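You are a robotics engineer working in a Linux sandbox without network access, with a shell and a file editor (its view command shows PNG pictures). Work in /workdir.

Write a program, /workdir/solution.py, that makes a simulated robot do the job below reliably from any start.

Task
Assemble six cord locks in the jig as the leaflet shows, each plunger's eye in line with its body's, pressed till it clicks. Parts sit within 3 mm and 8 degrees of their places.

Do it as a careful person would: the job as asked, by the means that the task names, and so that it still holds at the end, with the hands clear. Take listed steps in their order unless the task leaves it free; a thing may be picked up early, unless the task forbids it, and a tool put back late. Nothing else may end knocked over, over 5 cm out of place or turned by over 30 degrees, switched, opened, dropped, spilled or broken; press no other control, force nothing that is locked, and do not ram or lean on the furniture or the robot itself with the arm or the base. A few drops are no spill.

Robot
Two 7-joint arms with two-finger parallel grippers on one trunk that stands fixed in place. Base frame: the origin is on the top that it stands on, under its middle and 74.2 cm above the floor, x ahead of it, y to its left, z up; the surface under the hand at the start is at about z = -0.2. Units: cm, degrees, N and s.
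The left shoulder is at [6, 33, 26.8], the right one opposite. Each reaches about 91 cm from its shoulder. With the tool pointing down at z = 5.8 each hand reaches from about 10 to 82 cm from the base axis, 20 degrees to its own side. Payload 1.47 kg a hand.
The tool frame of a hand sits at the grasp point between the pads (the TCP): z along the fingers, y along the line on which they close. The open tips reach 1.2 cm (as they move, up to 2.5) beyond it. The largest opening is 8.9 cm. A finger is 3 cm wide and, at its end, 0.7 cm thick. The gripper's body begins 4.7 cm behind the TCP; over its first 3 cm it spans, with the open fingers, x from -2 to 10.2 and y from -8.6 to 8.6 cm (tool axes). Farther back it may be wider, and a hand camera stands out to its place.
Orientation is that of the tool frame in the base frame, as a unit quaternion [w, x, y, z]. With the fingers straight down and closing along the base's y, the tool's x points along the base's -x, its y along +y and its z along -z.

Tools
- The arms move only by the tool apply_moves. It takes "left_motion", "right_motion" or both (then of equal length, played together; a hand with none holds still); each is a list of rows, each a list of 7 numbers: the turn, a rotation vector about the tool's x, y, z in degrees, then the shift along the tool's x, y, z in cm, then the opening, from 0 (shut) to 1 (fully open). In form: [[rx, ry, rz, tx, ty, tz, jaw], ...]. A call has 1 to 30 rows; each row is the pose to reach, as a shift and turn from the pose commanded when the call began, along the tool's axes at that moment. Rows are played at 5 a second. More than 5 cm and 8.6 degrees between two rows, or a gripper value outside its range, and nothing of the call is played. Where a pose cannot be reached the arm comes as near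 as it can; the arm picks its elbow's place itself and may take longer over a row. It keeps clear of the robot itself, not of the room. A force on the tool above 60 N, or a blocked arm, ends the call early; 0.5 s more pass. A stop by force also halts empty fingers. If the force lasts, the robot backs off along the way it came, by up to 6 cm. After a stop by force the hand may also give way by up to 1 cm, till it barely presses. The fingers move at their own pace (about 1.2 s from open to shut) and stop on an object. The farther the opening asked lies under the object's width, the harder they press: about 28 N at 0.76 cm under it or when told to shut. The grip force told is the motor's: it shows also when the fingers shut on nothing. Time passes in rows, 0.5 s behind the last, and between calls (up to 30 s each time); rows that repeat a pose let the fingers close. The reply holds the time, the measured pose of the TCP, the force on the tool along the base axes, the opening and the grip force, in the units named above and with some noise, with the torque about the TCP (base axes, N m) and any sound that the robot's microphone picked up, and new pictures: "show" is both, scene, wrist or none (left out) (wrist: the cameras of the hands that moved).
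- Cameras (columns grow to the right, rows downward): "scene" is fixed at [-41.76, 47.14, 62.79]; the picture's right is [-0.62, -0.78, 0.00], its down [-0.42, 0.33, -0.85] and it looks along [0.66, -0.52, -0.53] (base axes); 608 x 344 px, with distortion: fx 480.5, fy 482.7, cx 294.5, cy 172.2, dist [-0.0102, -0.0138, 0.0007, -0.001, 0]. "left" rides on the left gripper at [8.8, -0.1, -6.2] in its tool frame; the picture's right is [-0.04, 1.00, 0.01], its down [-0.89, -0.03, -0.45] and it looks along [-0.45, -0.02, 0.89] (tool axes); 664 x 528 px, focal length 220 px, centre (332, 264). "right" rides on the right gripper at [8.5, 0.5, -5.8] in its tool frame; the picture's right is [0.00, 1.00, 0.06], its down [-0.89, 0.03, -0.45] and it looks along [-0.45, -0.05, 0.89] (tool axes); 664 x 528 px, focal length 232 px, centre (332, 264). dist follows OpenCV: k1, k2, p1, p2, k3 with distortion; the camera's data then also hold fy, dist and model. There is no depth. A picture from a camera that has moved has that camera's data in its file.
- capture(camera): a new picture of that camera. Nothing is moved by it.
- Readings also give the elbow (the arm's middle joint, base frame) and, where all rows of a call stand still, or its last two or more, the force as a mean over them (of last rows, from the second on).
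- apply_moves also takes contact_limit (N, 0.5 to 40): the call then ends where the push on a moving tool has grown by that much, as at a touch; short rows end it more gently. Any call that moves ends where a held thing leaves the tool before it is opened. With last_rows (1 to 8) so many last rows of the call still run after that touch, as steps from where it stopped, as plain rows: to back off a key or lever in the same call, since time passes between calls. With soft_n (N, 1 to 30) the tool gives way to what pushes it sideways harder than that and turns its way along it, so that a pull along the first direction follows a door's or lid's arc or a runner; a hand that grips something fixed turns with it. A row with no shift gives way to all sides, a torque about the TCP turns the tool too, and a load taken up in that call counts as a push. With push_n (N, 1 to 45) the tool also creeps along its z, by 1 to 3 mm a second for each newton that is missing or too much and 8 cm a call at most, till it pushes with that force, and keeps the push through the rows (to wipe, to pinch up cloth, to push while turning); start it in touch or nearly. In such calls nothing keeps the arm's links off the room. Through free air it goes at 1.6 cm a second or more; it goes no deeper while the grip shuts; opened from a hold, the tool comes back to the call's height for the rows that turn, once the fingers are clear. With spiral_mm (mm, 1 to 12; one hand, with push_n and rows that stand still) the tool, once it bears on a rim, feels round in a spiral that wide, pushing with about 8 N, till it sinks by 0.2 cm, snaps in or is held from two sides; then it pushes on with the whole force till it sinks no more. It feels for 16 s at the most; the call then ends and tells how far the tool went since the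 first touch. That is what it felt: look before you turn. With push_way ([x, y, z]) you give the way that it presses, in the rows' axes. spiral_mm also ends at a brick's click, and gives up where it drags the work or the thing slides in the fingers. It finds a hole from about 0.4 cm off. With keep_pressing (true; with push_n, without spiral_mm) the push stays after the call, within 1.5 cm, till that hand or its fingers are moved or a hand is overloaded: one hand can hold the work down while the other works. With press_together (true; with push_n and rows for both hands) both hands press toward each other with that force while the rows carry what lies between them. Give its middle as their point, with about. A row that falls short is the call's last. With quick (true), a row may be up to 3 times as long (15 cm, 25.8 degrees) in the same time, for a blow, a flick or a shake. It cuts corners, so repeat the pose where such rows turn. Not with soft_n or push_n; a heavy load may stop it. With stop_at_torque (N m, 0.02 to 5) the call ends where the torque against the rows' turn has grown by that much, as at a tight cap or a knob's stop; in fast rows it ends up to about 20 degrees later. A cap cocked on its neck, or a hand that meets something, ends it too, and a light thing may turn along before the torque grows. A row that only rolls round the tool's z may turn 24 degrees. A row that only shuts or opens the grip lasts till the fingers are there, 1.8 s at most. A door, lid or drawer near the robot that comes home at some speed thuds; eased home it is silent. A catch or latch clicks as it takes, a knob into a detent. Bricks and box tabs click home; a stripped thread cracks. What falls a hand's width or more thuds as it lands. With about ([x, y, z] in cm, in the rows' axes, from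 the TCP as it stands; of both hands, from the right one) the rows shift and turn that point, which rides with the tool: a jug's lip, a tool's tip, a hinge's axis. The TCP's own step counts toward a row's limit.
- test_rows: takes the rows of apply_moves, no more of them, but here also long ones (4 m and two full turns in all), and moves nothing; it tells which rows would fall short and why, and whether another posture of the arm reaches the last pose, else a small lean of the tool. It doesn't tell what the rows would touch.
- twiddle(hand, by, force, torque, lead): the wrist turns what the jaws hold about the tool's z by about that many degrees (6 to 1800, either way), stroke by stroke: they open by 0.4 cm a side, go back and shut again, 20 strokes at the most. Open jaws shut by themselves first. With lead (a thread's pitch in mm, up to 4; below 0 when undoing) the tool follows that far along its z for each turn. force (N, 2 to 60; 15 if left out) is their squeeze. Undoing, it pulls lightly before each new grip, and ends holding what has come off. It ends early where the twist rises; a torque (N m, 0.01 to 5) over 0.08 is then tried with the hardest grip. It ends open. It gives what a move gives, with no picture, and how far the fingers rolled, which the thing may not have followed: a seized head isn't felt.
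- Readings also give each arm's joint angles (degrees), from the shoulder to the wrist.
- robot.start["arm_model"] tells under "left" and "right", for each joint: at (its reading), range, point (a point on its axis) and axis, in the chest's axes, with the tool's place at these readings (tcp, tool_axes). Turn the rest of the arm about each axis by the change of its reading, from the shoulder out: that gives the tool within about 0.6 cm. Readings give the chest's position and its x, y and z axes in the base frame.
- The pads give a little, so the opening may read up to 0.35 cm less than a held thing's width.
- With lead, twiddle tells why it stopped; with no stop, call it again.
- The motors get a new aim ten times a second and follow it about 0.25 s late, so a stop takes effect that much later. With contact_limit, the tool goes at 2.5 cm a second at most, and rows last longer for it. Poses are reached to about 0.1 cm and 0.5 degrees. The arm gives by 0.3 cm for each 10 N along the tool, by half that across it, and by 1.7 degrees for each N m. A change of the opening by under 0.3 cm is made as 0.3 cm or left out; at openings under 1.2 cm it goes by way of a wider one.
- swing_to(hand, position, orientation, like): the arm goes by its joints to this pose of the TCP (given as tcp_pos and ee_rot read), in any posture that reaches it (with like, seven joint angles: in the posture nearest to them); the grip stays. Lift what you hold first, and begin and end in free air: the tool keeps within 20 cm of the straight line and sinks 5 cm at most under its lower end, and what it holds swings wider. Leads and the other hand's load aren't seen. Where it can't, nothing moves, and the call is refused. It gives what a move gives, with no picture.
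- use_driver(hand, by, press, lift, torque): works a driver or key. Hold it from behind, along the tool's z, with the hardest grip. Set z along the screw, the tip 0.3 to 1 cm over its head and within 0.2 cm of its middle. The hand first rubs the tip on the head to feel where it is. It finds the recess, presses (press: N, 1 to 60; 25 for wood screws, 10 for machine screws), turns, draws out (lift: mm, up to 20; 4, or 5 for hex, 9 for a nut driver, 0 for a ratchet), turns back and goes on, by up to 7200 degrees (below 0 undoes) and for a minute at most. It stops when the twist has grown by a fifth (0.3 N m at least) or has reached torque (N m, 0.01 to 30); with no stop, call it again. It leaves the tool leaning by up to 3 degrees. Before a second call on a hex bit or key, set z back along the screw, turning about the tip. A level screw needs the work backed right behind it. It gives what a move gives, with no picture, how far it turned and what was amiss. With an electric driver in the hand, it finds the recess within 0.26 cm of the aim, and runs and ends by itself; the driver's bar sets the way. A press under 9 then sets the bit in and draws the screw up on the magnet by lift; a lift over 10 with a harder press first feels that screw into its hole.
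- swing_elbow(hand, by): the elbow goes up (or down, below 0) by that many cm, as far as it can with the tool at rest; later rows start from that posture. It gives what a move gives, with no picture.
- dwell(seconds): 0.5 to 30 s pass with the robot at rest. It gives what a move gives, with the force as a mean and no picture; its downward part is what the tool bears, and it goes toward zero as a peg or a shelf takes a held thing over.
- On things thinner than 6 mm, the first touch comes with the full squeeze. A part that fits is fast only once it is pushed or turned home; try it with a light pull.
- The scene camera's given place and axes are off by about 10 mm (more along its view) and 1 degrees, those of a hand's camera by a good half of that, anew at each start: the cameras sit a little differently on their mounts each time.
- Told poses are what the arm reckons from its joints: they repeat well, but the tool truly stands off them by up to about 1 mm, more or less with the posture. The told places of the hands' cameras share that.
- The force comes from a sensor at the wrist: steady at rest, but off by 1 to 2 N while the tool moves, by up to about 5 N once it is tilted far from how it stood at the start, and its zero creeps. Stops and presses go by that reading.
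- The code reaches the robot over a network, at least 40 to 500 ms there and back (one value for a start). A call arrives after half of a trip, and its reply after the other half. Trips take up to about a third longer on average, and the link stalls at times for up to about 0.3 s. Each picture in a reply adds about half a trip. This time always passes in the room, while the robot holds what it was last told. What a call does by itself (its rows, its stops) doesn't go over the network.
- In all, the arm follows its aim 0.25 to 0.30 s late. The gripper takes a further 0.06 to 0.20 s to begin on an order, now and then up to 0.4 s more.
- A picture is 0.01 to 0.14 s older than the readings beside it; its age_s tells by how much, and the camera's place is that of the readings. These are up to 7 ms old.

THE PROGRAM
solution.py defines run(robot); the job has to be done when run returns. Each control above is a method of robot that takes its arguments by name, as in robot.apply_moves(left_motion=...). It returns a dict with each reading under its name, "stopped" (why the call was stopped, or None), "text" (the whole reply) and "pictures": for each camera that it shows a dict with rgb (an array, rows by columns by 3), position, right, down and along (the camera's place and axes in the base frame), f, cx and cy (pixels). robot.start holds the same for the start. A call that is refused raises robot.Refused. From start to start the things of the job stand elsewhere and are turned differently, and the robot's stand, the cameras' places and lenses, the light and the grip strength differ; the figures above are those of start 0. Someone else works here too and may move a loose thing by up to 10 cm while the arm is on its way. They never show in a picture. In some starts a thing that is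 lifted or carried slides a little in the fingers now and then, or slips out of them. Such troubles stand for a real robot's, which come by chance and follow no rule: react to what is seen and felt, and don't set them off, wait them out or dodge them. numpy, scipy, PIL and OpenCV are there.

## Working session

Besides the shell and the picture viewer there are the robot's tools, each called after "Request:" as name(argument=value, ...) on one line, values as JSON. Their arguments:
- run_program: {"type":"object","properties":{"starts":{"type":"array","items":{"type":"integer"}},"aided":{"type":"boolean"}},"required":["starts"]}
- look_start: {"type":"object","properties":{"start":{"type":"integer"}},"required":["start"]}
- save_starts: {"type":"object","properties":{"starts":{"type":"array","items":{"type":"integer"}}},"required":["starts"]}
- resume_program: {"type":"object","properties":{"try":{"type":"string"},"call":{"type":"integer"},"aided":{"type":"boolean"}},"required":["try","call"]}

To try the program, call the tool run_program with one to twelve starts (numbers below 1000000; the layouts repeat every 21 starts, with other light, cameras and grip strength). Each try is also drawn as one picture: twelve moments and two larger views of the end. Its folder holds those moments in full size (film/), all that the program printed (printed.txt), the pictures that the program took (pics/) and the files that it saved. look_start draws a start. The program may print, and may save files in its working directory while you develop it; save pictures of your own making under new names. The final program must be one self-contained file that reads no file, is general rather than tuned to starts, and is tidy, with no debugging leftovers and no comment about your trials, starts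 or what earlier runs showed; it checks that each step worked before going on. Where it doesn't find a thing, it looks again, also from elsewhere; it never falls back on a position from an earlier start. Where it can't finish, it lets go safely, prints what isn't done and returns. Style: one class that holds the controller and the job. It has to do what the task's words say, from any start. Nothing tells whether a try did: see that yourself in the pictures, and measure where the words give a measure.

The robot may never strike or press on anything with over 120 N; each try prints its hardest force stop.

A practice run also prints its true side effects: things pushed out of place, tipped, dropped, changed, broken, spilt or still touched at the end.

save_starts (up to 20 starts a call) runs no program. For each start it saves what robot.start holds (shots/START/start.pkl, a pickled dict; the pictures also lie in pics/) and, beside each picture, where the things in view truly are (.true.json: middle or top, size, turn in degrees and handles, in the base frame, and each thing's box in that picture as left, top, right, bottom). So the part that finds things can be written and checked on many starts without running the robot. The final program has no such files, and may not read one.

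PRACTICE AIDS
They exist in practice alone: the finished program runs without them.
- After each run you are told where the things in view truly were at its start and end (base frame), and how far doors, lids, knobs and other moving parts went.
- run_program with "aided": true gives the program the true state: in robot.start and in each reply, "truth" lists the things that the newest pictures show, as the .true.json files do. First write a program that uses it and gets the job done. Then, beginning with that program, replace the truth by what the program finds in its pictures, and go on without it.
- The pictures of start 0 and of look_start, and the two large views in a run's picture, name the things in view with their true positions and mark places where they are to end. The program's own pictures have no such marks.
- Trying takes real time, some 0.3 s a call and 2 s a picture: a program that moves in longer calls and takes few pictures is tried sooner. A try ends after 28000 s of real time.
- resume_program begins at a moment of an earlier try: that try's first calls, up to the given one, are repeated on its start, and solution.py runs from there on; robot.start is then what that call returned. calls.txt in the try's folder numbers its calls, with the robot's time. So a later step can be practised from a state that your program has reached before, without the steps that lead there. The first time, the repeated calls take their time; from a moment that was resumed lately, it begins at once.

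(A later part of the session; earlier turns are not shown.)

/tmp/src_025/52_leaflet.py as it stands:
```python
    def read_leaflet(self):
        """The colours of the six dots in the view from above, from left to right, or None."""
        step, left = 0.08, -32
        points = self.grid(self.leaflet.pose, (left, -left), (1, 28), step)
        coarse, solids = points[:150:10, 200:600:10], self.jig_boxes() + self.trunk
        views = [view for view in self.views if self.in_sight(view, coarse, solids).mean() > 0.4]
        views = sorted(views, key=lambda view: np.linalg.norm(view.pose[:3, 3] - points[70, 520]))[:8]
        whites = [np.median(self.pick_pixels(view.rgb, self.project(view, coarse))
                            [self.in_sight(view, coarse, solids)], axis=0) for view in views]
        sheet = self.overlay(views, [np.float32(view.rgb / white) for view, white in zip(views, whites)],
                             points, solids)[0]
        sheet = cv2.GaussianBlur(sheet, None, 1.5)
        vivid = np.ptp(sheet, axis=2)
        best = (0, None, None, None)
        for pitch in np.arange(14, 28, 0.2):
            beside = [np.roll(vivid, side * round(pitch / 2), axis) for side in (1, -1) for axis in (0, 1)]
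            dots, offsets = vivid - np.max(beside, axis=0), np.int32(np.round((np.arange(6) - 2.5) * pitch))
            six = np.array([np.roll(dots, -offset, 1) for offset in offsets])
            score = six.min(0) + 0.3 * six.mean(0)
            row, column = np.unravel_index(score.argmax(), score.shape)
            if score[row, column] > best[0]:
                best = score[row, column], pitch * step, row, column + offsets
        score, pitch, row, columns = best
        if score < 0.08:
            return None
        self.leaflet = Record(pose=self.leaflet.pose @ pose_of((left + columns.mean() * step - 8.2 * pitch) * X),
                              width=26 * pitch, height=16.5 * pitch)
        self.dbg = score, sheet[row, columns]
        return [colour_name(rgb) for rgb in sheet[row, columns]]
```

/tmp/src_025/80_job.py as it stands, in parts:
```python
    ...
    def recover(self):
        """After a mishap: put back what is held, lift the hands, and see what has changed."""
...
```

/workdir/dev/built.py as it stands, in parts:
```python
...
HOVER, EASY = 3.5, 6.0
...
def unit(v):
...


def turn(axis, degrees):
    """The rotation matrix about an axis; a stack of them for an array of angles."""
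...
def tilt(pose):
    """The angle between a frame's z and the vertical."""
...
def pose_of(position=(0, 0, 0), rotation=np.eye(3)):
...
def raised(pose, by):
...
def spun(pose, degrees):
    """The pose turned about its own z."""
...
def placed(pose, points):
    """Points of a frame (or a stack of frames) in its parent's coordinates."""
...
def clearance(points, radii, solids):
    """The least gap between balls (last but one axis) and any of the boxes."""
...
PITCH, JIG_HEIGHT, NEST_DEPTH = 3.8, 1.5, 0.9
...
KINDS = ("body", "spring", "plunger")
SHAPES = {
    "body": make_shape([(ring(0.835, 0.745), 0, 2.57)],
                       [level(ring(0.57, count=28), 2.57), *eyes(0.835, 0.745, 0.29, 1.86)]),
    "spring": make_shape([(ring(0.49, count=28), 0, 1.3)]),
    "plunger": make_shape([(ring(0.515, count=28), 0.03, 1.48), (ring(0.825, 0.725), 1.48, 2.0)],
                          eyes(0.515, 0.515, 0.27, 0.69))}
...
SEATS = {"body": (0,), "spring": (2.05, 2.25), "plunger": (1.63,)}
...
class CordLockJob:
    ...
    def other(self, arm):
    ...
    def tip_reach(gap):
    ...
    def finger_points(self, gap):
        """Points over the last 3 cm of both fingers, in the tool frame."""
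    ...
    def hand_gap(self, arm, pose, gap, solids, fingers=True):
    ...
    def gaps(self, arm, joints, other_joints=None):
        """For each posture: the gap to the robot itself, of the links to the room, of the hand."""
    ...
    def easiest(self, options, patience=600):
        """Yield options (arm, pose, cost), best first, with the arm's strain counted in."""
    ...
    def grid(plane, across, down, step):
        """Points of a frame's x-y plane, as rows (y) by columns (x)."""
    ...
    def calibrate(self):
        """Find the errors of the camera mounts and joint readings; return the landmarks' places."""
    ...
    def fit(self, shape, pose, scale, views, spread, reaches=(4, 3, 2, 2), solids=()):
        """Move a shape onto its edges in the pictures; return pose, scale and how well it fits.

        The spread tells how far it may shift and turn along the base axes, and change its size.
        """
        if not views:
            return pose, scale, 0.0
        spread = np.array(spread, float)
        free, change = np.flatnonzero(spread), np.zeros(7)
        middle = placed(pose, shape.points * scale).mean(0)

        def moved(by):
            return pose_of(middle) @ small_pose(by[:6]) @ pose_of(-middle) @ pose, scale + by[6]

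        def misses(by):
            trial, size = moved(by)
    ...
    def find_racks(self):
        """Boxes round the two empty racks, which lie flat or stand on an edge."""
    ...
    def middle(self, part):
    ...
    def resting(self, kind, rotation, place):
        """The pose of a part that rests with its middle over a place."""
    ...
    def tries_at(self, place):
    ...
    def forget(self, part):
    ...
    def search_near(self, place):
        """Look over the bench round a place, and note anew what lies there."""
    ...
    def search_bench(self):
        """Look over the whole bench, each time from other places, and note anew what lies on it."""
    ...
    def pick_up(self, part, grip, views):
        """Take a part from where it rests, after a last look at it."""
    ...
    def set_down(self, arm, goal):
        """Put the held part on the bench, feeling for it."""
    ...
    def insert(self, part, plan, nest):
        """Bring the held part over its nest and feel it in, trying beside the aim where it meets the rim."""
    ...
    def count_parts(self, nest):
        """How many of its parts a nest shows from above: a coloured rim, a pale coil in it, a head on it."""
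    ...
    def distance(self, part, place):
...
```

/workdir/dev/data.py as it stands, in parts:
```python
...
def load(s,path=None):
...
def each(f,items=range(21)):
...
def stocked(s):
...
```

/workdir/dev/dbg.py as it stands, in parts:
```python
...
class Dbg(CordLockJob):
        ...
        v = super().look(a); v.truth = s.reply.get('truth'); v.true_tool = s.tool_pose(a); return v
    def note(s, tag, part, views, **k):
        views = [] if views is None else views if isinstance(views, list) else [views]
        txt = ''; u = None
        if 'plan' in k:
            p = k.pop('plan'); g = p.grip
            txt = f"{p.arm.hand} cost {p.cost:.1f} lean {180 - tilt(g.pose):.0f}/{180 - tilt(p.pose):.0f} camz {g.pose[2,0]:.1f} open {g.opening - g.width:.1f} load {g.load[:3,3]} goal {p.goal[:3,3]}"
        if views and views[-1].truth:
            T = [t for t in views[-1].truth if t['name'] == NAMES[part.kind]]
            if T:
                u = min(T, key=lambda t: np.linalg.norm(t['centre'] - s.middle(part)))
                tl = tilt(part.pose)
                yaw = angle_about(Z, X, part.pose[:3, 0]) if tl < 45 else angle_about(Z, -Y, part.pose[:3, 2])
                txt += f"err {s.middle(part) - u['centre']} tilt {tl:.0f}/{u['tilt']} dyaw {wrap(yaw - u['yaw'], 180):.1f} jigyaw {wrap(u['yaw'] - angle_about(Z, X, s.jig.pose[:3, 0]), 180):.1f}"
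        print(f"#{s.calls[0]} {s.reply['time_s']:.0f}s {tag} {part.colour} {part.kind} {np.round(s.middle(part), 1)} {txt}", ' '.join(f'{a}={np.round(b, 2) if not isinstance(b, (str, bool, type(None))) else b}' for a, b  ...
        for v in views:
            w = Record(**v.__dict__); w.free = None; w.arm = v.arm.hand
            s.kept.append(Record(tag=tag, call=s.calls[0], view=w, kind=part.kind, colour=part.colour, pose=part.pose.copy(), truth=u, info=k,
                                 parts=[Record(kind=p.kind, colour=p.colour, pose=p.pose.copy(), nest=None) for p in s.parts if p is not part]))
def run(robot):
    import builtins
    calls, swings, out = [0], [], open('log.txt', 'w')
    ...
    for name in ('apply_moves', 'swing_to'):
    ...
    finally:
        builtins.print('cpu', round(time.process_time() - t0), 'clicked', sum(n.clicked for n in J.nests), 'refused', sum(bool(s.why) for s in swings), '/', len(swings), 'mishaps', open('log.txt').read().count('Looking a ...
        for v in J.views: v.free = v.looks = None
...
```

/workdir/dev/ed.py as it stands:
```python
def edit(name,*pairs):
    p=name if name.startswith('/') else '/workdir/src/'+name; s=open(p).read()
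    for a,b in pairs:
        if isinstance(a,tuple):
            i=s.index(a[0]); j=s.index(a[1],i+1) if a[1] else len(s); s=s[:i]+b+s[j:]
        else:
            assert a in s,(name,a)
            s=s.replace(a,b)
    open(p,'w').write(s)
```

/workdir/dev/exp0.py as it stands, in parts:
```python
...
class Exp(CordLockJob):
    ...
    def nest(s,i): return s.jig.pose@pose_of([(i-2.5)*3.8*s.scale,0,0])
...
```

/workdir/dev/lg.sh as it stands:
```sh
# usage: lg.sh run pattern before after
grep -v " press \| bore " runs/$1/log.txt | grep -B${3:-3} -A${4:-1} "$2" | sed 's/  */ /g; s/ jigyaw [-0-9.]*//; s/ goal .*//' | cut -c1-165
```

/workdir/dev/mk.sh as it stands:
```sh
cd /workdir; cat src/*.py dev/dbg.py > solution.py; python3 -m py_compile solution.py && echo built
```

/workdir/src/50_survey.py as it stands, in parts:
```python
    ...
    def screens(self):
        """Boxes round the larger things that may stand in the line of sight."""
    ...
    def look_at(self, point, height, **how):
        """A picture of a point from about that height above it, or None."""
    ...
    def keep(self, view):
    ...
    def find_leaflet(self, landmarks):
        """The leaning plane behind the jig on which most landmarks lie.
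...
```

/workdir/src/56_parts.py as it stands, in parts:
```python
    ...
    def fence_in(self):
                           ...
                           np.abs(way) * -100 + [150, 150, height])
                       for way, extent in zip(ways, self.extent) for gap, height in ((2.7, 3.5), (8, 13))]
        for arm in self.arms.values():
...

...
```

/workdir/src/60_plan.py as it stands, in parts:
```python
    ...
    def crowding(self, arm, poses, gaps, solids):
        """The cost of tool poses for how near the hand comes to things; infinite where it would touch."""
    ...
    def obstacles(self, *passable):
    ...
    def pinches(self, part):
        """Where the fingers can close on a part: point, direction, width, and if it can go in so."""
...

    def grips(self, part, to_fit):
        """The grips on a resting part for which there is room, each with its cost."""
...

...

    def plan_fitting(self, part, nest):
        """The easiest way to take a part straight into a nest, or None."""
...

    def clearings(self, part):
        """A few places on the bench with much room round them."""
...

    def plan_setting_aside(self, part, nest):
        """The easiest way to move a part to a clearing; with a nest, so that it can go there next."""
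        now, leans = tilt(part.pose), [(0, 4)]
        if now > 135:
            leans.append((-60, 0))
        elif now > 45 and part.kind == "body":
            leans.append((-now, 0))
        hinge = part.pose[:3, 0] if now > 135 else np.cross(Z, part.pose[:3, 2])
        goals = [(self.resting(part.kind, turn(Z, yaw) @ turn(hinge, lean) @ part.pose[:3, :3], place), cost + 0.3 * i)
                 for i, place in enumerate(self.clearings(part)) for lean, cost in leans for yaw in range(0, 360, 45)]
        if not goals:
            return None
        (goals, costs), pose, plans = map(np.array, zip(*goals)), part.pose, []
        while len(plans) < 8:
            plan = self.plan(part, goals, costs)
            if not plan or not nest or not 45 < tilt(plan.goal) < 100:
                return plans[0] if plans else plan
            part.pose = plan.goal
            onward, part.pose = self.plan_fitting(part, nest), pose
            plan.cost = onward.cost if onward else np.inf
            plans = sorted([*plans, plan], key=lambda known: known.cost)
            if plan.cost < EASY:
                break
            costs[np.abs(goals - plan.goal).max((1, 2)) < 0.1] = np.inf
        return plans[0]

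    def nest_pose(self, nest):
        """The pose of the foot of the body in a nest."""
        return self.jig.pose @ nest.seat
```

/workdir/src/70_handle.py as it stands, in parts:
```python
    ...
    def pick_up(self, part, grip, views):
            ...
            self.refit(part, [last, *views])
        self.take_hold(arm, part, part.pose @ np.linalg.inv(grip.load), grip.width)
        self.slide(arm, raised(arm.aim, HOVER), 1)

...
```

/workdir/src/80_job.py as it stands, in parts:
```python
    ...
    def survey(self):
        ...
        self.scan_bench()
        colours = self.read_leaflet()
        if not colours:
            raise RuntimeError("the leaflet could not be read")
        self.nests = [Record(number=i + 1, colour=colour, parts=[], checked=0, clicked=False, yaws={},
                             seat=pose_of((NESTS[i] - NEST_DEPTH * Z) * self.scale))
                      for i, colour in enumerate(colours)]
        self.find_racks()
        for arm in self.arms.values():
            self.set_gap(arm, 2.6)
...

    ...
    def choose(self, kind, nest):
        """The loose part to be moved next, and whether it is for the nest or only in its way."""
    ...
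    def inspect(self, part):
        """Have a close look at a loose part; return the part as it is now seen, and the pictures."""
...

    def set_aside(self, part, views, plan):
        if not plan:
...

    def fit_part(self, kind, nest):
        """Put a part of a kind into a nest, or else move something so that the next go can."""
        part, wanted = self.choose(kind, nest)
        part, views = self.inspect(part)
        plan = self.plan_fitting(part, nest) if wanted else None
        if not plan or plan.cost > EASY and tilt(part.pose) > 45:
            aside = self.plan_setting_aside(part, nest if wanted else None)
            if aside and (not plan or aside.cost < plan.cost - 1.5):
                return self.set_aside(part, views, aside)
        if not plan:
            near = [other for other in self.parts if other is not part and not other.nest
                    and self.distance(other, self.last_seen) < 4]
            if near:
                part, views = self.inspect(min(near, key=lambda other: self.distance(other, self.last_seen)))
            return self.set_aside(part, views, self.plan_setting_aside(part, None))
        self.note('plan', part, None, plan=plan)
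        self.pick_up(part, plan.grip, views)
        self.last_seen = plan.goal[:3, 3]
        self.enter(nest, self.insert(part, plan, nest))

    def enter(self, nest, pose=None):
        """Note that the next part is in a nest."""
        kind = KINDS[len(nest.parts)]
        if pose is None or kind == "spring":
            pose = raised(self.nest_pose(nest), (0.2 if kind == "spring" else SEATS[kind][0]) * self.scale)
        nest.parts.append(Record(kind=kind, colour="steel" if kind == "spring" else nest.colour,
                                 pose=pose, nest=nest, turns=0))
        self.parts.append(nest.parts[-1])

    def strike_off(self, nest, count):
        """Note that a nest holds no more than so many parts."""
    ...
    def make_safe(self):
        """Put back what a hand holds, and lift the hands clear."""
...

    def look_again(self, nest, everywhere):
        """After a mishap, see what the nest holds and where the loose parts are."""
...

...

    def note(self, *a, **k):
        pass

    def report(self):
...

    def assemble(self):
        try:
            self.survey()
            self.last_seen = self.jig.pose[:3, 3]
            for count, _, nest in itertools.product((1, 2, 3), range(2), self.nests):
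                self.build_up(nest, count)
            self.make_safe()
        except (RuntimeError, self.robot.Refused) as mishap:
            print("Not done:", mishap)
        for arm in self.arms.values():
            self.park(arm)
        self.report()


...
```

```bash
cd /workdir && python3 - <<'E'
exec(open('dev/ed.py').read())
edit('60_plan.py',(("    def plan_setting_aside","    def nest_pose"),'''    def plan_setting_aside(self, part, nest):
        """The easiest way to move a part to a clearing; with a nest, so that it can go there next.

        A part that stands on its head is laid down, and a body that lies is stood up.
        """
        now, leans = tilt(part.pose), [(0, 0)]
        if now > 135:
            leans = [(-60, 0), (0, 20)]
        elif now > 45 and part.kind == "body":
            leans = [(-now, 0), (8 - now, 0.3), (16 - now, 1), (0, 20)]
        hinge = part.pose[:3, 0] if now > 135 else np.cross(Z, part.pose[:3, 2])
        goals = [(self.resting(part.kind, turn(Z, yaw) @ turn(hinge, lean) @ part.pose[:3, :3], place), cost + 0.3 * i)
                 for i, place in enumerate(self.clearings(part)) for lean, cost in leans for yaw in range(0, 360, 45)]
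        if not goals:
            return None
        (goals, costs), pose, plans = map(np.array, zip(*goals)), part.pose, []
        while len(plans) < 8:
            plan = self.plan(part, goals, costs)
            if not plan or not nest or len(leans) > 1 or now < 45:
                return plans[0] if plans else plan
            part.pose = plan.goal
            onward, part.pose = self.plan_fitting(part, nest), pose
            plan.cost = onward.cost if onward else np.inf
            plans = sorted([*plans, plan], key=lambda known: known.cost)
            if plan.cost < EASY:
                break
            costs[np.abs(goals - plan.goal).max((1, 2)) < 0.1] = np.inf
        return plans[0]

'''))
E
cat > dev/t36.py <<'E'
exec(open('/workdir/dev/data.py').read())
np.set_printoptions(precision=2, suppress=True, linewidth=200)
J=stocked(8); p=min(J.parts,key=lambda p:J.distance(p,np.array([26,19,0])))
print(len(J.grips(p,False))); b=J.plan_setting_aside(p,J.nests[3]); print(b and (b.cost,b.grip.cost))
J=stocked(12); 
for kind,lean in (('body',90),('body',180),('plunger',180)):
 for yaw in range(0,360,90):
  for roll in (0,90)[:1+(lean==90)]:
    t0=time.time()
    p=Record(kind=kind,colour='red',nest=None,pose=J.resting(kind,turn(Z,yaw)@turn(X,lean)@turn(Z,roll),np.array([23.7,22.5,0]))); J.parts.append(p)
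    a=J.plan_fitting(p,J.nests[3]); b=J.plan_setting_aside(p,J.nests[3]); print(kind,lean,yaw,roll,a and a.cost,b and np.round([b.cost,tilt(b.goal),180-tilt(b.grip.pose),180-tilt(b.pose)],1),round(time.time()-t0,1)); J.forget(p)
E
python3 dev/t36.py
```

```text
0
None
body 90 0 0 None [ 7.8 16.   7.5 66.5] 8.0
body 90 0 90 None [ 4.8 16.  15.  59. ] 4.5
body 90 90 0 None [20.5 90.   0.   0. ] 4.5
body 90 90 90 None [ 4.6 16.  15.  59. ] 3.7
body 90 180 0 None [20.5 90.   0.   0. ] 2.8
body 90 180 90 None [20.5 90.   0.   0. ] 3.9
body 90 270 0 None [ 7.9 16.   7.5 66.7] 3.8
body 90 270 90 None [ 7.  16.   7.5 66.5] 3.7
body 180 0 0 None [  1.7 120.   15.   45.6] 4.7
body 180 90 0 None [  1.6 120.   15.   45.6] 2.6
body 180 180 0 None [ 20.3 180.   15.   15. ] 2.1
body 180 270 0 None [  2.2 120.   15.   45.6] 3.0
plunger 180 0 0 None [  2.1 120.   15.   45. ] 3.9
plunger 180 90 0 None [  1.9 120.   15.   45. ] 1.4
plunger 180 180 0 None [ 20.3 180.   15.   15. ] 2.9
plunger 180 270 0 None [  3.6 120.    0.   60. ] 3.0
```

```bash
cd /workdir && cat > dev/t38.py <<'E'
exec(open('/workdir/dev/data.py').read())
np.set_printoptions(precision=2, suppress=True, linewidth=200)
J=stocked(8); p=min(J.parts,key=lambda p:J.distance(p,np.array([26,19,0])))
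S=J.obstacles(p); inv=np.linalg.inv(J.jig.pose)
def cr(arm,poses,gaps,solids):
    if arm.hand=='left' and gaps[1]-gaps[0]<.6:
        tips = placed(poses, np.concatenate([J.finger_points(gap) for gap in gaps]))
        f=np.array([clearance(tips,0,[s]) for s in S]); f[0]=2*f[0]-.1
        h=np.array([J.hand_gap(arm,poses,gaps[1],[s],fingers=False) for s in S])
        i=f.min(0).argmax(); print(len(poses),np.round(gaps[0],2),(inv@poses[i])[:3,1],'lean',round(180-tilt(poses[i])),f[:,i].min().round(2),f[:,i].argmin(),h[:,i].min().round(2),h[:,i].argmin())
    return np.full(len(poses),np.inf)
J.crowding=cr
J.grips(p,False)
E
python3 dev/t38.py
```

```text
170 1.81 [0.98 0.21 0.  ] lean 0 -0.05 1 0.24 10
170 1.81 [0.9  0.44 0.  ] lean 8 -0.45 1 0.45 10
170 1.81 [ 1.   -0.03  0.  ] lean 0 0.3 10 0.09 10
170 1.81 [-0.98 -0.21  0.  ] lean 0 -0.05 1 0.24 10
170 1.81 [-0.9  -0.44  0.  ] lean 8 -0.45 1 0.45 10
170 1.81 [-1.    0.03  0.  ] lean 0 0.3 10 0.09 10
42 1.11 [0.98 0.21 0.  ] lean 8 -0.67 1 -0.38 10
23 1.11 [0.9  0.44 0.  ] lean 8 -0.68 1 -0.0 10
23 1.11 [ 1.   -0.03  0.  ] lean 22 -0.76 1 0.04 10
42 1.11 [-0.98 -0.21  0.  ] lean 8 -0.67 1 -0.38 10
23 1.11 [-0.9  -0.44  0.  ] lean 8 -0.68 1 -0.0 10
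23 1.11 [-1.    0.03  0.  ] lean 22 -0.76 1 0.04 10
170 2.1 [-0.21  0.98  0.  ] lean 52 -0.1 2 -7.35 11
170 2.54 [0.38 0.92 0.  ] lean 45 -0.44 1 1.46 1
170 2.54 [-0.74  0.68  0.  ] lean 52 -0.1 2 1.14 1
170 2.1 [ 0.21 -0.98  0.  ] lean 52 -0.1 2 -3.54 1
170 2.54 [-0.38 -0.92  0.  ] lean 45 -0.44 1 -1.58 0
170 2.54 [ 0.74 -0.68  0.  ] lean 52 -0.1 2 -3.28 0
```

```bash
cd /workdir && python3 - <<'E'
exec(open('dev/ed.py').read())
edit('56_parts.py',("((2.7, 3.5), (8, 13))","((2.7, 2.8), (8, 13))"))
edit('60_plan.py',(("    def grips","    def plan_fitting"),'''    def placing_costs(self, arm, poses, width, solids):
        return ((180 - tilt(poses)) / 40) ** 2 + self.crowding(arm, poses, (width, width + 0.6), solids)

    def grips(self, part, to_fit, goals, costs):
        """The grips on a resting part for which there is room, with the least cost of using each."""
        leans, asides, depths = np.transpose(list(itertools.product(
            np.arange(-60, 61, 7.5 if 45 < tilt(part.pose) < 135 else 15), (-1, -0.5, 0, 0.5, 1), (0.42, 0.28))))
        solids, outline = self.obstacles(part), placed(part.pose, SHAPES[part.kind].points * self.scale)
        unlike, options = np.unique(np.round(goals[:, 2], 2), axis=0, return_index=True)[1], []
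        for (point, way, width, fits), arm in itertools.product(self.pinches(part), self.arms.values()):
            down = unit(way * way[2] - Z)
            shifts = np.c_[asides * (1.5 - depths), 0 * depths, depths - self.tip_reach(width)]
            poses = pose_of(point, np.c_[np.cross(way, down), way, down] @ turn(Y, leans)) @ pose_of(shifts)
            x, y, z = placed(np.linalg.inv(poses), outline).T
            jammed = np.any((abs(x) < 1.6) & (z < self.tip_reach(width) + 0.1) & (abs(y) > width / 2 + 0.2), 0)
            if jammed.all() or to_fit and not fits:
                continue
            holds = np.linalg.inv(part.pose) @ poses
            wide, narrow = (self.crowding(arm, poses, (width, width + play), solids) for play in (0.9, 0.5))
            taking = (np.minimum(wide, narrow + 0.5) + (leans / 40) ** 2 + 0.4 * asides ** 2 + 10 * (0.42 - depths)
                      + 8 * max(0, width / self.scale - 2 * SHAPES[part.kind].half[2])
                      + 2 * abs(way @ part.pose[:3, 2]) ** 0.3 * (not fits) * 0.5)
            placing = np.min([costs[i] + self.placing_costs(arm, goals[i] @ holds, width, solids[:1])
                              for i in unlike], axis=0)
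            options += [Record(arm=arm, pose=poses[i], hold=holds[i], width=width, taking=taking[i],
                               opening=width + (0.9 if wide[i] < narrow[i] + 0.5 else 0.5), cost=taking[i] + placing[i])
                        for i in np.flatnonzero(~jammed & np.isfinite(taking + placing)
                                                & ((tilt(holds) > 127) | (not to_fit)))]
        return options

    def plan(self, part, goals, costs, nest=None):
        """The easiest way to take a part and bring it to one of the goals, or None."""
        solids, best = self.obstacles(part, *(nest.parts if nest and part.kind == "plunger" else [])), None
        for grip in itertools.islice(self.easiest(self.grips(part, bool(nest), goals, costs), 3000), 150):
            if best and grip.cost + 1 > best.cost:
                break
            poses = goals @ grip.hold
            totals = grip.cost - grip.placing + costs + self.placing_costs(grip.arm, poses, grip.width, solids)
            options = [Record(arm=grip.arm, pose=pose, grip=grip, goal=goal, cost=total)
                       for pose, goal, total in zip(poses, goals, totals)
                       if total < (best.cost if best else np.inf) and abs(pose[2, 1]) < 0.2]
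            found = next(self.easiest(options, 60), None)
            if found and (not best or found.cost < best.cost):
                best = found
        return best

'''),("taking=taking[i],\n","placing=placing[i],\n"),
("                      + 2 * abs(way @ part.pose[:3, 2]) ** 0.3 * (not fits) * 0.5)","                      + 0.7 * (abs(way @ part.pose[:3, 2]) > 0.1))"))
edit('70_handle.py',("part.pose @ np.linalg.inv(grip.load)","part.pose @ grip.hold"))
edit('/workdir/dev/dbg.py',("{g.load[:3,3]}","{np.linalg.inv(g.hold)[:3,3]}"))
edit('/workdir/dev/t36.py',("print(len(J.grips(p,False))); ",""))
E
python3 dev/t36.py
```

```text
(3.0147670199095344, 3.4461949760132096)
body 90 0 0 None [ 4.   8.  52.5 29.5] 1.1
body 90 0 90 None [ 3.4  8.  52.5 29.5] 1.6
body 90 90 0 None [ 4.4 16.  45.  29. ] 1.8
body 90 90 90 None [ 3.8 16.  45.  29. ] 1.8
body 90 180 0 None [20.5 90.   0.   0. ] 2.1
body 90 180 90 None [20.5 90.   0.   0. ] 2.1
body 90 270 0 None [ 6.5 16.  15.  59. ] 1.8
body 90 270 90 None [ 5.4 16.  15.  59. ] 1.1
body 180 0 0 None [  1.6 120.   30.   30. ] 1.7
body 180 90 0 None [  1.6 120.   30.   30. ] 1.8
body 180 180 0 None [  5.2 120.    0.   60. ] 2.0
body 180 270 0 None [  2.2 120.   15.   45. ] 2.1
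plunger 180 0 0 None [  1.6 120.   30.   30. ] 1.4
plunger 180 90 0 None [  1.5 120.   30.   30. ] 1.3
plunger 180 180 0 None [  8.1 120.   30.   30. ] 1.9
plunger 180 270 0 None [  2.5 120.   15.   45. ] 2.2
```

```bash
cd /workdir && python3 - <<'E'
exec(open('dev/ed.py').read())
edit('60_plan.py',
("""        unlike, options = np.unique(np.round(goals[:, 2], 2), axis=0, return_index=True)[1], []
""","""        order, options = np.argsort(costs), []
        unlike = order[np.unique(np.round(goals[order, 2], 2), axis=0, return_index=True)[1]]
"""),
("grip=grip, goal=goal, cost=total)","grip=grip, goal=goal, nest=nest, cost=total)"),
(("    def plan_fitting","    def nest_pose"),'''    def bench_goals(self, part, leans):
        """Poses of a part, tipped by one of the leans, at a few places with much room; and their costs."""
        points = self.grid(raised(self.jig.pose, -JIG_HEIGHT * self.scale), (-24, 38), (-18, 18), 1.5).reshape(-1, 3)
        room = np.minimum(clearance(points[:, None], 0, self.obstacles(part)[1:]),
                          clearance(points[:, None] + 10 * Z, 8, self.screens()))
        hinge = np.cross(part.pose[:3, 2], Z) if 45 < tilt(part.pose) < 135 else part.pose[:3, 0]
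        goals, costs = [], []
        for rank in range(4):
            place = points[room.argmax()]
            for (i, lean), yaw in itertools.product(enumerate(leans), range(0, 360, 45)):
                goals.append(self.resting(part.kind, turn(Z, yaw) @ turn(hinge, lean) @ part.pose[:3, :3], place))
                costs.append(0.3 * (rank + i) if room.max() > 2.8 else np.inf)
            room[np.linalg.norm(points - place, axis=1) < 9] = 0
        return np.array(goals), np.array(costs)

    def plan_next_move(self, part, nest):
        """The easiest way to bring a part into a nest, or None.

        A part that stands on its head is first laid down, and a body that lies is first stood up.
        """
        now = tilt(part.pose)
        if now > 135:
            return self.plan(part, *self.bench_goals(part, (60, -60)))
        if now > 45 and part.kind == "body":
            return self.plan(part, *self.bench_goals(part, (now, now - 8, now - 16)))
        yaws, seats = np.arange(0, 360, 30 if part.kind == "spring" else 180), SEATS[part.kind]
        goals = np.concatenate([spun(raised(self.nest_pose(nest), seat * self.scale), yaws) for seat in seats])
        costs = np.repeat(2.0 * np.arange(len(seats)), len(yaws))
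        plan = self.plan(part, goals, costs, nest)
        if not plan and part.kind == "spring" and now > 45:
            part.pose = part.pose @ pose_of(2 * SHAPES["spring"].middle * self.scale, turn(X, 180))
            plan = self.plan(part, goals, costs, nest)
        return plan

    def plan_setting_aside(self, part, nest):
        """The easiest way to move a part to a clear place; with a nest, so that the next move is easy."""
        (goals, costs), pose, plans = self.bench_goals(part, [0]), part.pose, []
        while len(plans) < 8:
            plan = self.plan(part, goals, costs)
            if not plan or not nest:
                return plans[0] if plans else plan
            part.pose = plan.goal
            onward, part.pose = self.plan_next_move(part, nest), pose
            plan.cost = onward.cost if onward else np.inf
            plans = sorted([*plans, plan], key=lambda known: known.cost)
            if plan.cost < EASY:
                break
            costs[np.abs(goals - plan.goal).max((1, 2)) < 0.1] = np.inf
        return plans[0]

'''))
edit('80_job.py',(("    def set_aside","    def enter"),'''    def fit_part(self, kind, nest):
        """Put a part of a kind into a nest, or else move something so that the next go can."""
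        part, wanted = self.choose(kind, nest)
        part, views = self.inspect(part)
        plan = self.plan_next_move(part, nest) if wanted else None
        if not plan or plan.cost > EASY and tilt(part.pose) > 45:
            aside = self.plan_setting_aside(part, nest if wanted else None)
            if aside and (not plan or aside.cost < plan.cost - 1.5):
                plan = aside
        near = [other for other in self.parts
                if other is not part and not other.nest and self.distance(other, self.last_seen) < 4]
        if not plan and near:
            part, views = self.inspect(min(near, key=lambda other: self.tries_at(self.middle(other))
                                           + self.distance(other, self.last_seen)))
            plan = self.plan_setting_aside(part, None)
        if not plan:
            raise RuntimeError(f"there is no room to grip the {part.kind}")
        self.note('plan' if plan.nest else 'aside', part, None, plan=plan)
        self.pick_up(part, plan.grip, views)
        self.last_seen = plan.goal[:3, 3]
        if plan.nest:
            self.enter(nest, self.insert(part, plan, nest))
        else:
            part.pose = self.set_down(plan.arm, plan.goal)
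            self.parts.append(part)
            self.tried = [place for place in self.tried if self.distance(part, place) > 1.5]

'''))
edit('/workdir/dev/t36.py',("plan_fitting","plan_next_move"))
edit('/workdir/dev/t28.py',("plan_fitting","plan_next_move"))
E
python3 dev/t36.py; python3 dev/t28.py
```

```text
(3.0147670199095344, 3.4461949760132096)
body 90 0 0 4.0175634872877115 [ 4.2 90.   0.   0. ] 3.1
body 90 0 90 3.382060267691162 [ 3.6 90.   0.   0. ] 2.9
body 90 90 0 4.033869687149605 [ 4. 90.  0.  0.] 8.3
body 90 90 90 3.398366467553055 [ 3.4 90.   0.   0. ] 7.5
body 90 180 0 None [ 4. 90.  0.  0.] 8.2
body 90 180 90 None [ 3.4 90.   0.   0. ] 8.3
body 90 270 0 6.085039242953693 [ 4.2 90.   0.   0. ] 3.6
body 90 270 90 5.016414443259597 [ 3.6 90.   0.   0. ] 3.4
body 180 0 0 1.8835959155933708 [  1.9 180.    0.    0. ] 4.9
body 180 90 0 1.8835959155933708 [  1.9 180.    0.    0. ] 4.6
body 180 180 0 1.5835959155933699 [  1.6 180.    0.    0. ] 4.7
body 180 270 0 1.5835959155933699 [  1.6 180.    0.    0. ] 3.3
plunger 180 0 0 1.9186737831720195 [  1.9 180.    0.    0. ] 4.4
plunger 180 90 0 1.847506384292307 [  1.8 180.    0.    0. ] 3.2
plunger 180 180 0 1.6186737831720184 [  1.6 180.    0.    0. ] 2.7
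plunger 180 270 0 1.5475063842923054 [  1.5 180.    0.    0. ] 2.9
1 18 q0.86 27s b020010 s113111 p34334 p5[27. 29.] None>3.6
0 18 q0.86 40s b012300 s222111 p33346 p1[25. 37.] None>4.4
2 18 q1.00 37s b011110 s212122 p3543 p1[45. -0.] None>3.5 | p3[34. 23.] None>4.0
3 18 q1.00 36s b001000 s111112 p3333 p4[24.  2.] 10.6>5.1 | p6[43.  7.] None>4.3
4 18 q1.00 34s b103100 s122322 p4438 p2[ 23. -51.] 10.2>4.0 | p3[ 44. -12.] None>5.1
5 18 q0.79 34s b002102 s11111 p443346 s5[ 24. -17.] 11.5>9.3
6 18 q0.95 37s b010000 s341132 p46543 p2[33. 14.] None>5.9
7 18 q1.00 46s b101000 s122221 p5337 p4[29.  6.] None>4.9 | p5[15. 19.] None>4.6
8 18 q1.00 29s b100000 s111211 p533 p1[18.  2.] None>3.1 | p2[15. -4.] 10.7>3.1 | p5[26. 19.] None>3.0
9 18 q1.00 18s b000100 s111114 p54333 p5[41. 29.] None>4.0
10 18 q1.00 39s b100000 s112111 p4564 p2[19. 31.] None>4.1 | p5[21. 10.] None>4.3
11 18 q1.00 34s b000303 s411121 p33 p2[ 10. -10.] 9.1>3.6 | p3[ 19. -18.] None>4.7 | p4[47.  6.] None>4.0 | p6[31. 21.] None>3.5
13 18 q1.00 41s b010000 s13121 p544 s3[28.  2.] None>9.1 | p2[ 38. -20.] None>3.7 | p3[14. 12.] None>5.2 | p6[39.  3.] None>3.8
12 18 q1.00 49s b12010 s21311 p34423 b1[15. -2.] None>inf | s6[ 10. -26.] 9.5>1.4 | p4[ 24. -14.] None>3.9
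14 18 q0.92 26s b000000 s311112 p43793 p1[ 27. -26.] None>4.1
15 18 q1.00 25s b010000 s222222 p436846 
17 18 q0.86 33s b000001 s111111 p5 p1[49.  1.] None>3.0 | p2[ 19. -30.] None>4.8 | p3[19. -0.] None>3.0 | p4[ 19. -24.] None>3.0 | p6[22. -5.] None>5.1
16 18 q1.00 38s b131500 s125134 p634 p1[46. 12.] None>4.8 | p2[ 9. 15.] None>4.0 | p3[25. 27.] None>4.1
19 18 q1.00 28s b002001 s111111 p5343 p4[34. -0.] None>4.9 | p5[23. 14.] None>3.4
18 18 q0.81 32s b000003 s221211 p443686 
20 18 q1.00 38s b040100 s221112 p485 p2[39. 16.] None>5.2 | p3[51. 30.] None>5.2 | p6[29. 11.] None>4.1
```

```bash
cd /workdir && python3 - <<'E'
exec(open('dev/ed.py').read())
edit('52_leaflet.py',("        self.dbg = score, sheet[row, columns]\n",""),
("        whites = [","        if not views:\n            return None\n        whites = ["))
edit('80_job.py',("""        colours = self.read_leaflet()
        if not colours:
""","""        colours = self.read_leaflet()
        for x in (18, -10, 8, 26, 0):
            if not colours:
                self.keep(self.look_at(placed(self.leaflet.pose, np.array([[x, 6, 1]]))[0], 15))
                self.find_leaflet(self.calibrate())
                colours = self.read_leaflet()
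        if not colours:
"""),
("""        self.find_racks()
""","""        self.last_seen = self.jig.pose[:3, 3]
        self.find_racks()
"""),
(("    def look_again","    def note"),'''    def recover(self, nest, everywhere):
        """After a mishap, see what the nest holds and where the loose parts are."""
        self.make_safe()
        if nest.parts and not nest.clicked:
            count = self.count_parts(nest)
            self.strike_off(nest, count)
            if count == len(nest.parts) + 1:
                self.enter(nest)
        self.search_near(self.last_seen)
        if everywhere or len(self.parts) < len(KINDS) * len(self.nests):
            self.search_bench()

    def attempt(self, step, *details):
        """Do a step, and tell whether it went without a mishap."""
        try:
            step(*details)
            return True
        except (RuntimeError, ValueError, cv2.error, self.robot.Refused) as mishap:
            print("Mishap:", mishap)
            self.note('mishap', mishap)
            return False

    def build_up(self, nest, count):
        """Work at a nest till it holds so many parts, all checked and the last one clicked, or give up."""
        mishaps, well = 0, True
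        for _ in range(24):
            if nest.checked >= count and (count < len(KINDS) or nest.clicked) or mishaps > 7:
                return
            if well and not any(arm.load for arm in self.arms.values()):
                well = self.attempt(self.go_on_with, nest)
            else:
                well = self.attempt(self.recover, nest, mishaps == 4)
            mishaps += not well

'''),
(("    def assemble","def run"),'''    def assemble(self):
        if self.attempt(self.survey):
            for count, _, nest in itertools.product((1, 2, 3), range(2), self.nests):
                self.build_up(nest, count)
        else:
            print("Not done: no cord lock has been assembled.")
        self.attempt(self.make_safe)
        for arm in self.arms.values():
            self.attempt(self.park, arm)
        self.report()


'''))
edit('/workdir/dev/dbg.py',("""    def note(s, tag, part, views, **k):
""","""    def note(s, tag, part, views=None, **k):
        if tag == 'mishap':
            print(f'#{s.calls[0]} at', '>'.join(f.name for f in traceback.extract_tb(part.__traceback__)[1:]))
            return
"""),("'Looking again'","'Mishap'"))
E
sh dev/mk.sh
```

```text
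built
```

Request:
run_program(starts=[3,8,12,16], aided=true)

```text
start 3: the program ran to its end; ended at 2280 s after 1232 calls; force stops 0; side effects: none; picture: runs/027_start3/film.png
truly, at the start (base frame, cm): cord lock body middle [30.6, -16.2, 0.8], turned 165.0 degrees; small spring middle [42.5, -1.1, 0.2], turned -139.0 degrees; cord lock body middle [31.0, -12.8, 0.8], turned 82.0 degrees; small spring middle [20.3, -15.5, 0.2], turned -71.0 degrees; cord lock body middle [31.8, -27.3, 0.8], turned -127.0 degrees; small spring middle [45.0, -15.0, 0.2], turned -5.0 degrees; cord lock body middle [25.8, -27.6, 0.8], turned 175.0 degrees; small spring middle [19.1, 2.3, 0.2], turned -162.0 degrees; cord lock body middle [14.1, 11.4, 0.8], turned 137.0 degrees; small spring middle [20.1, -21.6, 0.2], turned 7.0 degrees; cord lock body middle [25.4, -9.3, 0.8], turned -40.0 degrees; small spring middle [32.5, -32.2, 0.2], turned 45.0 degrees; loose plunger middle [44.0, 25.4, 0.2], turned -34.0 degrees; loose plunger middle [17.8, 10.5, 0.2], turned 67.0 degrees; loose plunger middle [23.7, 1.6, 0.2], turned -69.0 degrees; loose plunger middle [15.4, -2.0, 0.2], turned 68.0 degrees
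truly, at the end (base frame, cm): cord lock body middle [27.8, -2.6, 1.4], turned -87.0 degrees; cord lock body middle [27.3, 8.4, 1.4], turned 92.0 degrees; cord lock body middle [27.4, 4.7, 1.4], turned -87.0 degrees; cord lock body middle [26.9, 15.8, 1.4], turned 93.0 degrees; cord lock body middle [27.0, 12.1, 1.4], turned -87.0 degrees; loose plunger middle [27.0, 12.1, 2.6], turned 92.0 degrees; loose plunger middle [17.7, -14.9, 0.2], turned -60.0 degrees; loose plunger middle [27.3, 8.4, 2.6], turned -87.0 degrees; loose plunger middle [26.9, 15.8, 2.6], turned 91.0 degrees; loose plunger middle [27.8, -2.6, 2.6], turned -88.0 degrees
cpu 321 clicked 5 refused 10 / 56 mishaps 17

start 8: the program ran to its end; ended at 1835 s after 822 calls; force stops 0; side effects: none; picture: runs/027_start8/film.png
truly, at the start (base frame, cm): cord lock body middle [25.0, -22.5, 1.0], turned -94.0 degrees; small spring middle [31.8, 7.7, 0.3], turned 129.0 degrees; cord lock body middle [46.0, 4.5, 1.0], turned 116.0 degrees; small spring middle [27.2, -33.3, 0.3], turned 99.0 degrees; cord lock body middle [41.7, -9.3, 1.0], turned -50.0 degrees; small spring middle [30.0, -21.8, 0.3], turned 36.0 degrees; cord lock body middle [27.9, -24.8, 1.0], turned -131.0 degrees; small spring middle [41.0, 1.4, 0.3], turned -107.0 degrees; cord lock body middle [7.8, -20.6, 1.0], turned -173.0 degrees; small spring middle [36.8, -29.7, 0.3], turned 135.0 degrees; cord lock body middle [21.9, 3.7, 1.0], turned -115.0 degrees; loose plunger middle [18.0, 1.6, 0.4], turned -102.0 degrees; loose plunger middle [14.7, -3.7, 0.4], turned -175.0 degrees; loose plunger middle [18.3, 10.0, 0.4], turned -26.0 degrees; loose plunger middle [45.2, 16.6, 0.4], turned -27.0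 degrees; loose plunger middle [25.6, 18.7, 0.4], turned -82.0 degrees
truly, at the end (base frame, cm): cord lock body middle [28.3, 15.1, 1.7], turned 86.0 degrees; cord lock body middle [28.0, 11.0, 1.7], turned -94.0 degrees; cord lock body middle [27.7, 7.0, 1.7], turned 86.0 degrees; cord lock body middle [27.3, 2.9, 1.7], turned -95.0 degrees; cord lock body middle [27.0, -1.1, 1.7], turned 85.0 degrees; cord lock body middle [26.7, -5.1, 1.7], turned -95.0 degrees; loose plunger middle [28.3, 15.1, 3.0], turned -94.0 degrees; loose plunger middle [28.0, 11.0, 3.0], turned 84.0 degrees; loose plunger middle [27.7, 7.0, 3.0], turned -96.0 degrees; loose plunger middle [27.3, 2.9, 3.0], turned -97.0 degrees; loose plunger middle [27.0, -1.1, 3.0], turned -95.0 degrees; loose plunger middle [26.7, -5.1, 3.0], turned -94.0 degrees
cpu 180 clicked 6 refused 2 / 54 mishaps 1

start 12: the program ran to its end; ended at 3706 s after 1833 calls; force stops 0; side effects: none; picture: runs/027_start12/film.png
truly, at the start (base frame, cm): cord lock body middle [14.8, -1.9, 0.3], turned -102.0 degrees; small spring middle [25.5, -8.5, -0.3], turned -170.0 degrees; cord lock body middle [5.5, -9.3, 0.3], turned 14.0 degrees; cord lock body middle [34.9, -9.2, 0.3], turned -177.0 degrees; cord lock body middle [20.9, -38.3, 0.3], turned 154.0 degrees; small spring middle [18.8, -18.9, -0.3], turned 1.0 degrees; cord lock body middle [36.2, -33.7, 0.3], turned -63.0 degrees; cord lock body middle [22.5, -26.8, 0.3], turned -35.0 degrees; small spring middle [19.5, -32.4, -0.3], turned -98.0 degrees; loose plunger middle [15.7, -17.1, -0.3], turned -135.0 degrees; loose plunger middle [34.8, -21.1, -0.3], turned 167.0 degrees; loose plunger middle [23.9, -13.8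, -0.3], turned 123.0 degrees; loose plunger middle [33.5, 25.2, -0.3], turned -30.0 degrees; loose plunger middle [25.2, 7.7, 0.6], turned -27.0 degrees; loose plunger middle [40.9, 1.5, -0.3], turned -88.0 degrees; plunger rack middle [34.1, 3.9, 1.2], turned -102.0 degrees
truly, at the end (base frame, cm): cord lock body middle [25.1, 7.4, 0.9], turned -102.0 degrees; cord lock body middle [24.3, 3.7, 0.9], turned 78.0 degrees; cord lock body middle [22.7, -3.8, 0.9], turned 78.0 degrees; small spring middle [10.0, -25.7, -0.3], turned 67.0 degrees; cord lock body middle [23.5, 0.0, 0.9], turned 78.0 degrees; cord lock body middle [32.5, -21.7, -0.1], turned -26.0 degrees; cord lock body middle [21.2, -11.3, 0.9], turned -102.0 degrees; loose plunger middle [25.1, 7.4, 2.2], turned -99.0 degrees; loose plunger middle [21.2, -11.3, 2.2], turned -102.0 degrees; loose plunger middle [22.7, -3.8, 2.2], turned -102.0 degrees; loose plunger middle [23.5, 0.0, 2.2], turned -105.0 degrees; loose plunger middle [23.7, 22.5, 0.0], turned 67.0 degrees; loose plunger middle [24.3, 3.7, 2.2], turned -99.0 degrees
cpu 534 clicked 5 refused 1 / 68 mishaps 50

start 16: the program ran to its end; ended at 2995 s after 1410 calls; force stops 0; side effects: none; picture: runs/027_start16/film.png
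truly, at the start (base frame, cm): cord lock body middle [31.7, -25.8, 1.0], turned 175.0 degrees; cord lock body middle [1.4, -20.6, 1.0], turned 70.0 degrees; small spring middle [21.5, -36.0, 0.3], turned -35.0 degrees; cord lock body middle [1.0, -7.9, 1.0], turned -145.0 degrees; cord lock body middle [23.8, -24.7, 1.0], turned -59.0 degrees; small spring middle [38.1, -0.6, 0.3], turned -68.0 degrees; cord lock body middle [35.8, -25.4, 1.0], turned -68.0 degrees; loose plunger middle [27.4, 20.4, 0.3], turned 108.0 degrees; loose plunger middle [41.3, 25.8, 0.3], turned -50.0 degrees; loose plunger middle [24.7, 26.6, 0.3], turned 122.0 degrees; loose plunger middle [28.7, 6.4, 0.4], turned 25.0 degrees; loose plunger middle [45.8, 12.3, 0.3], turned 88.0 degrees; loose plunger middle [9.3, 15.3, 0.3], turned 171.0 degrees; leaflet middle [53.0, -11.3, 12.1], turned -101.0 degrees; spring rack middle [31.7, -11.7, 0.4], turned -95.0 degrees; plunger rack middle [33.9, 13.2, 0.4], turned -95.0 degrees
truly, at the end (base frame, cm): cord lock body middle [23.2, 0.5, 1.6], turned 86.0 degrees; loose plunger middle [23.2, 0.5, 2.8], turned -93.0 degrees; loose plunger middle [22.8, -3.3, 2.8], turned -95.0 degrees
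cpu 339 clicked 6 refused 9 / 70 mishaps 8
```

```bash
cd /workdir && sh dev/lg.sh 027_start3 "Mishap" 2 1 | cut -c1-150 | head -90
```

```text
#91 227s plan blue body [14.1 11.3 0.8] right cost 0.1 lean 0/0 camz 0.0 open 0.9 load [ 0. -0. 4.09]
#96 244s hover blue body [14.1 11.3 0.8] err [-3.68 -6.77 -0.03] tilt 0/0 dyaw 2.0 quality=0.04 moved=0.1
Mishap: the body is not where it was
#96 at go_on_with>fit_part>pick_up
--
#649 1236s inspect yellow plunger [23.7 1.6 0.2] err [-0.02 0. -0.04] tilt 81/77 dyaw -51.7 quality=0.38 spot=0.8299999833106995
#649 1236s gone yellow plunger [23.7 1.6 0.2] err [ 0.02 0.05 -0.04] tilt 81/77 dyaw -52.0 
Mishap: the plunger is not where it was
#649 at go_on_with>fit_part>inspect
#669 1263s inspect yellow plunger [23.7 1.6 0.2] err [-0.01 0.01 -0.04] tilt 81/77 dyaw -50.3 quality=0.39 spot=0.8399999737739563
#669 1263s gone yellow plunger [23.7 1.6 0.2] err [ 0.03 0.01 -0.04] tilt 81/77 dyaw -51.1 
Mishap: the plunger is not where it was
#669 at go_on_with>fit_part>inspect
#689 1293s inspect yellow plunger [23.7 1.6 0.2] err [-0.01 0.03 -0.04] tilt 81/77 dyaw -49.0 quality=0.38 spot=0.8600000143051147
#689 1293s gone yellow plunger [23.7 1.6 0.2] err [ 0.04 0.03 -0.04] tilt 81/77 dyaw -51.5 
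Mishap: the plunger is not where it was
#689 at go_on_with>fit_part>inspect
#709 1324s inspect yellow plunger [23.7 1.6 0.2] err [-0.03 0.01 -0.04] tilt 81/77 dyaw -50.2 quality=0.38 spot=0.8999999761581421
#709 1324s gone yellow plunger [23.7 1.6 0.2] err [ 0.03 -0.01 -0.04] tilt 81/77 dyaw -51.9 
Mishap: the plunger is not where it was
#709 at go_on_with>fit_part>inspect
#775 1447s inspect yellow plunger [23.7 1.6 0.2] err [ 0.02 0.01 -0.04] tilt 81/77 dyaw -50.3 quality=0.38 spot=0.75
#775 1447s gone yellow plunger [23.7 1.6 0.2] err [ 0.03 0.02 -0.04] tilt 81/77 dyaw -49.5 
Mishap: the plunger is not where it was
#775 at go_on_with>fit_part>inspect
#797 1489s inspect yellow plunger [23.7 1.6 0.2] err [ 0.01 0.02 -0.04] tilt 81/77 dyaw -49.8 quality=0.38 spot=0.75
#797 1489s gone yellow plunger [23.7 1.6 0.2] err [ 0.03 0.01 -0.04] tilt 81/77 dyaw -51.4 
Mishap: the plunger is not where it was
#797 at go_on_with>fit_part>inspect
#819 1529s inspect yellow plunger [23.7 1.6 0.2] err [ 0.03 -0. -0.04] tilt 81/77 dyaw -51.3 quality=0.38 spot=0.75
#819 1529s gone yellow plunger [23.7 1.6 0.2] err [ 0.04 0. -0.04] tilt 81/77 dyaw -51.0 
Mishap: the plunger is not where it was
#819 at go_on_with>fit_part>inspect
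#841 1568s inspect yellow plunger [23.7 1.6 0.2] err [ 0.02 0.01 -0.04] tilt 81/77 dyaw -51.2 quality=0.37 spot=0.7300000190734863
#841 1568s gone yellow plunger [23.8 1.6 0.2] err [ 0.06 0.01 -0.04] tilt 81/77 dyaw -51.0 
Mishap: the plunger is not where it was
#841 at go_on_with>fit_part>inspect
--
#937 1747s exam red plunger [27.8 -2.6 2.6] err [-0.04 -0.03 -0.16] tilt 1/0 dyaw -1.4 quality=0.67
#950 1768s exam red plunger [27.8 -2.6 2.5] err [ 0. -0.02 -0.06] tilt 1/0 dyaw -0.2 quality=0.69
Mishap: no plunger was found for nest 4
#950 at go_on_with>fit_part>choose
#968 1798s inspect yellow plunger [23.7 1.6 0.2] err [-0.02 0.01 -0.04] tilt 81/77 dyaw -49.9 quality=0.38 spot=0.8199999928474426
#968 1798s gone yellow plunger [23.7 1.6 0.2] err [ 0. 0.05 -0.04] tilt 81/77 dyaw -50.6 
Mishap: the plunger is not where it was
#968 at go_on_with>fit_part>inspect
#988 1830s inspect yellow plunger [23.7 1.6 0.2] err [-0.02 -0. -0.04] tilt 81/77 dyaw -50.2 quality=0.35 spot=0.8399999737739563
#988 1830s gone yellow plunger [23.7 1.6 0.2] err [ 0.01 0.02 -0.04] tilt 81/77 dyaw -52.8 
Mishap: the plunger is not where it was
#988 at go_on_with>fit_part>inspect
#1008 1857s inspect yellow plunger [23.7 1.6 0.2] err [-0.05 0.02 -0.04] tilt 81/77 dyaw -50.6 quality=0.39 spot=0.8299999833106995
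#1008 1857s gone yellow plunger [23.7 1.6 0.2] err [ 0.03 -0.02 -0.04] tilt 81/77 dyaw -50.9 
Mishap: the plunger is not where it was
#1008 at go_on_with>fit_part>inspect
--
#1157 2178s inspect yellow plunger [ 17.8 -14.9 0.2] err [ 0.06 -0.04 -0.04] tilt 81/77 dyaw -49.6 quality=0.35 spot=0.9100000262260437
#1157 2178s gone yellow plunger [ 17.8 -14.9 -0. ] err [ 0.13 0.02 -0.21] tilt 81/77 dyaw -53.9 
Mishap: the plunger is not where it was
#1157 at go_on_with>fit_part>inspect
#1177 2210s inspect yellow plunger [ 17.8 -15. 0.2] err [ 0.06 -0.06 -0.04] tilt 81/77 dyaw -50.0 quality=0.35 spot=0.8700000047683716
#1177 2210s gone yellow plunger [ 17.8 -14.9 0.2] err [ 0.06 -0.04 -0.04] tilt 81/77 dyaw -50.7 
Mishap: the plunger is not where it was
#1177 at go_on_with>fit_part>inspect
#1197 2240s inspect yellow plunger [ 17.8 -14.9 0.2] err [ 0.06 -0.03 -0.04] tilt 81/77 dyaw -49.5 quality=0.33 spot=0.8899999856948853
#1197 2240s gone yellow plunger [ 17.8 -14.9 0.2] err [ 0.08 -0.05 -0.04] tilt 81/77 dyaw -51.2 
Mishap: the plunger is not where it was
#1197 at go_on_with>fit_part>inspect
#1217 2271s inspect yellow plunger [ 17.7 -14.9 0.2] err [ 0.04 -0.04 -0.04] tilt 81/77 dyaw -50.3 quality=0.4 spot=0.8600000143051147
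#1217 2271s gone yellow plunger [ 17.8 -14.9 0.2] err [ 0.07 -0.04 -0.04] tilt 81/77 dyaw -51.7 
Mishap: the plunger is not where it was
#1217 at go_on_with>fit_part>inspect
```

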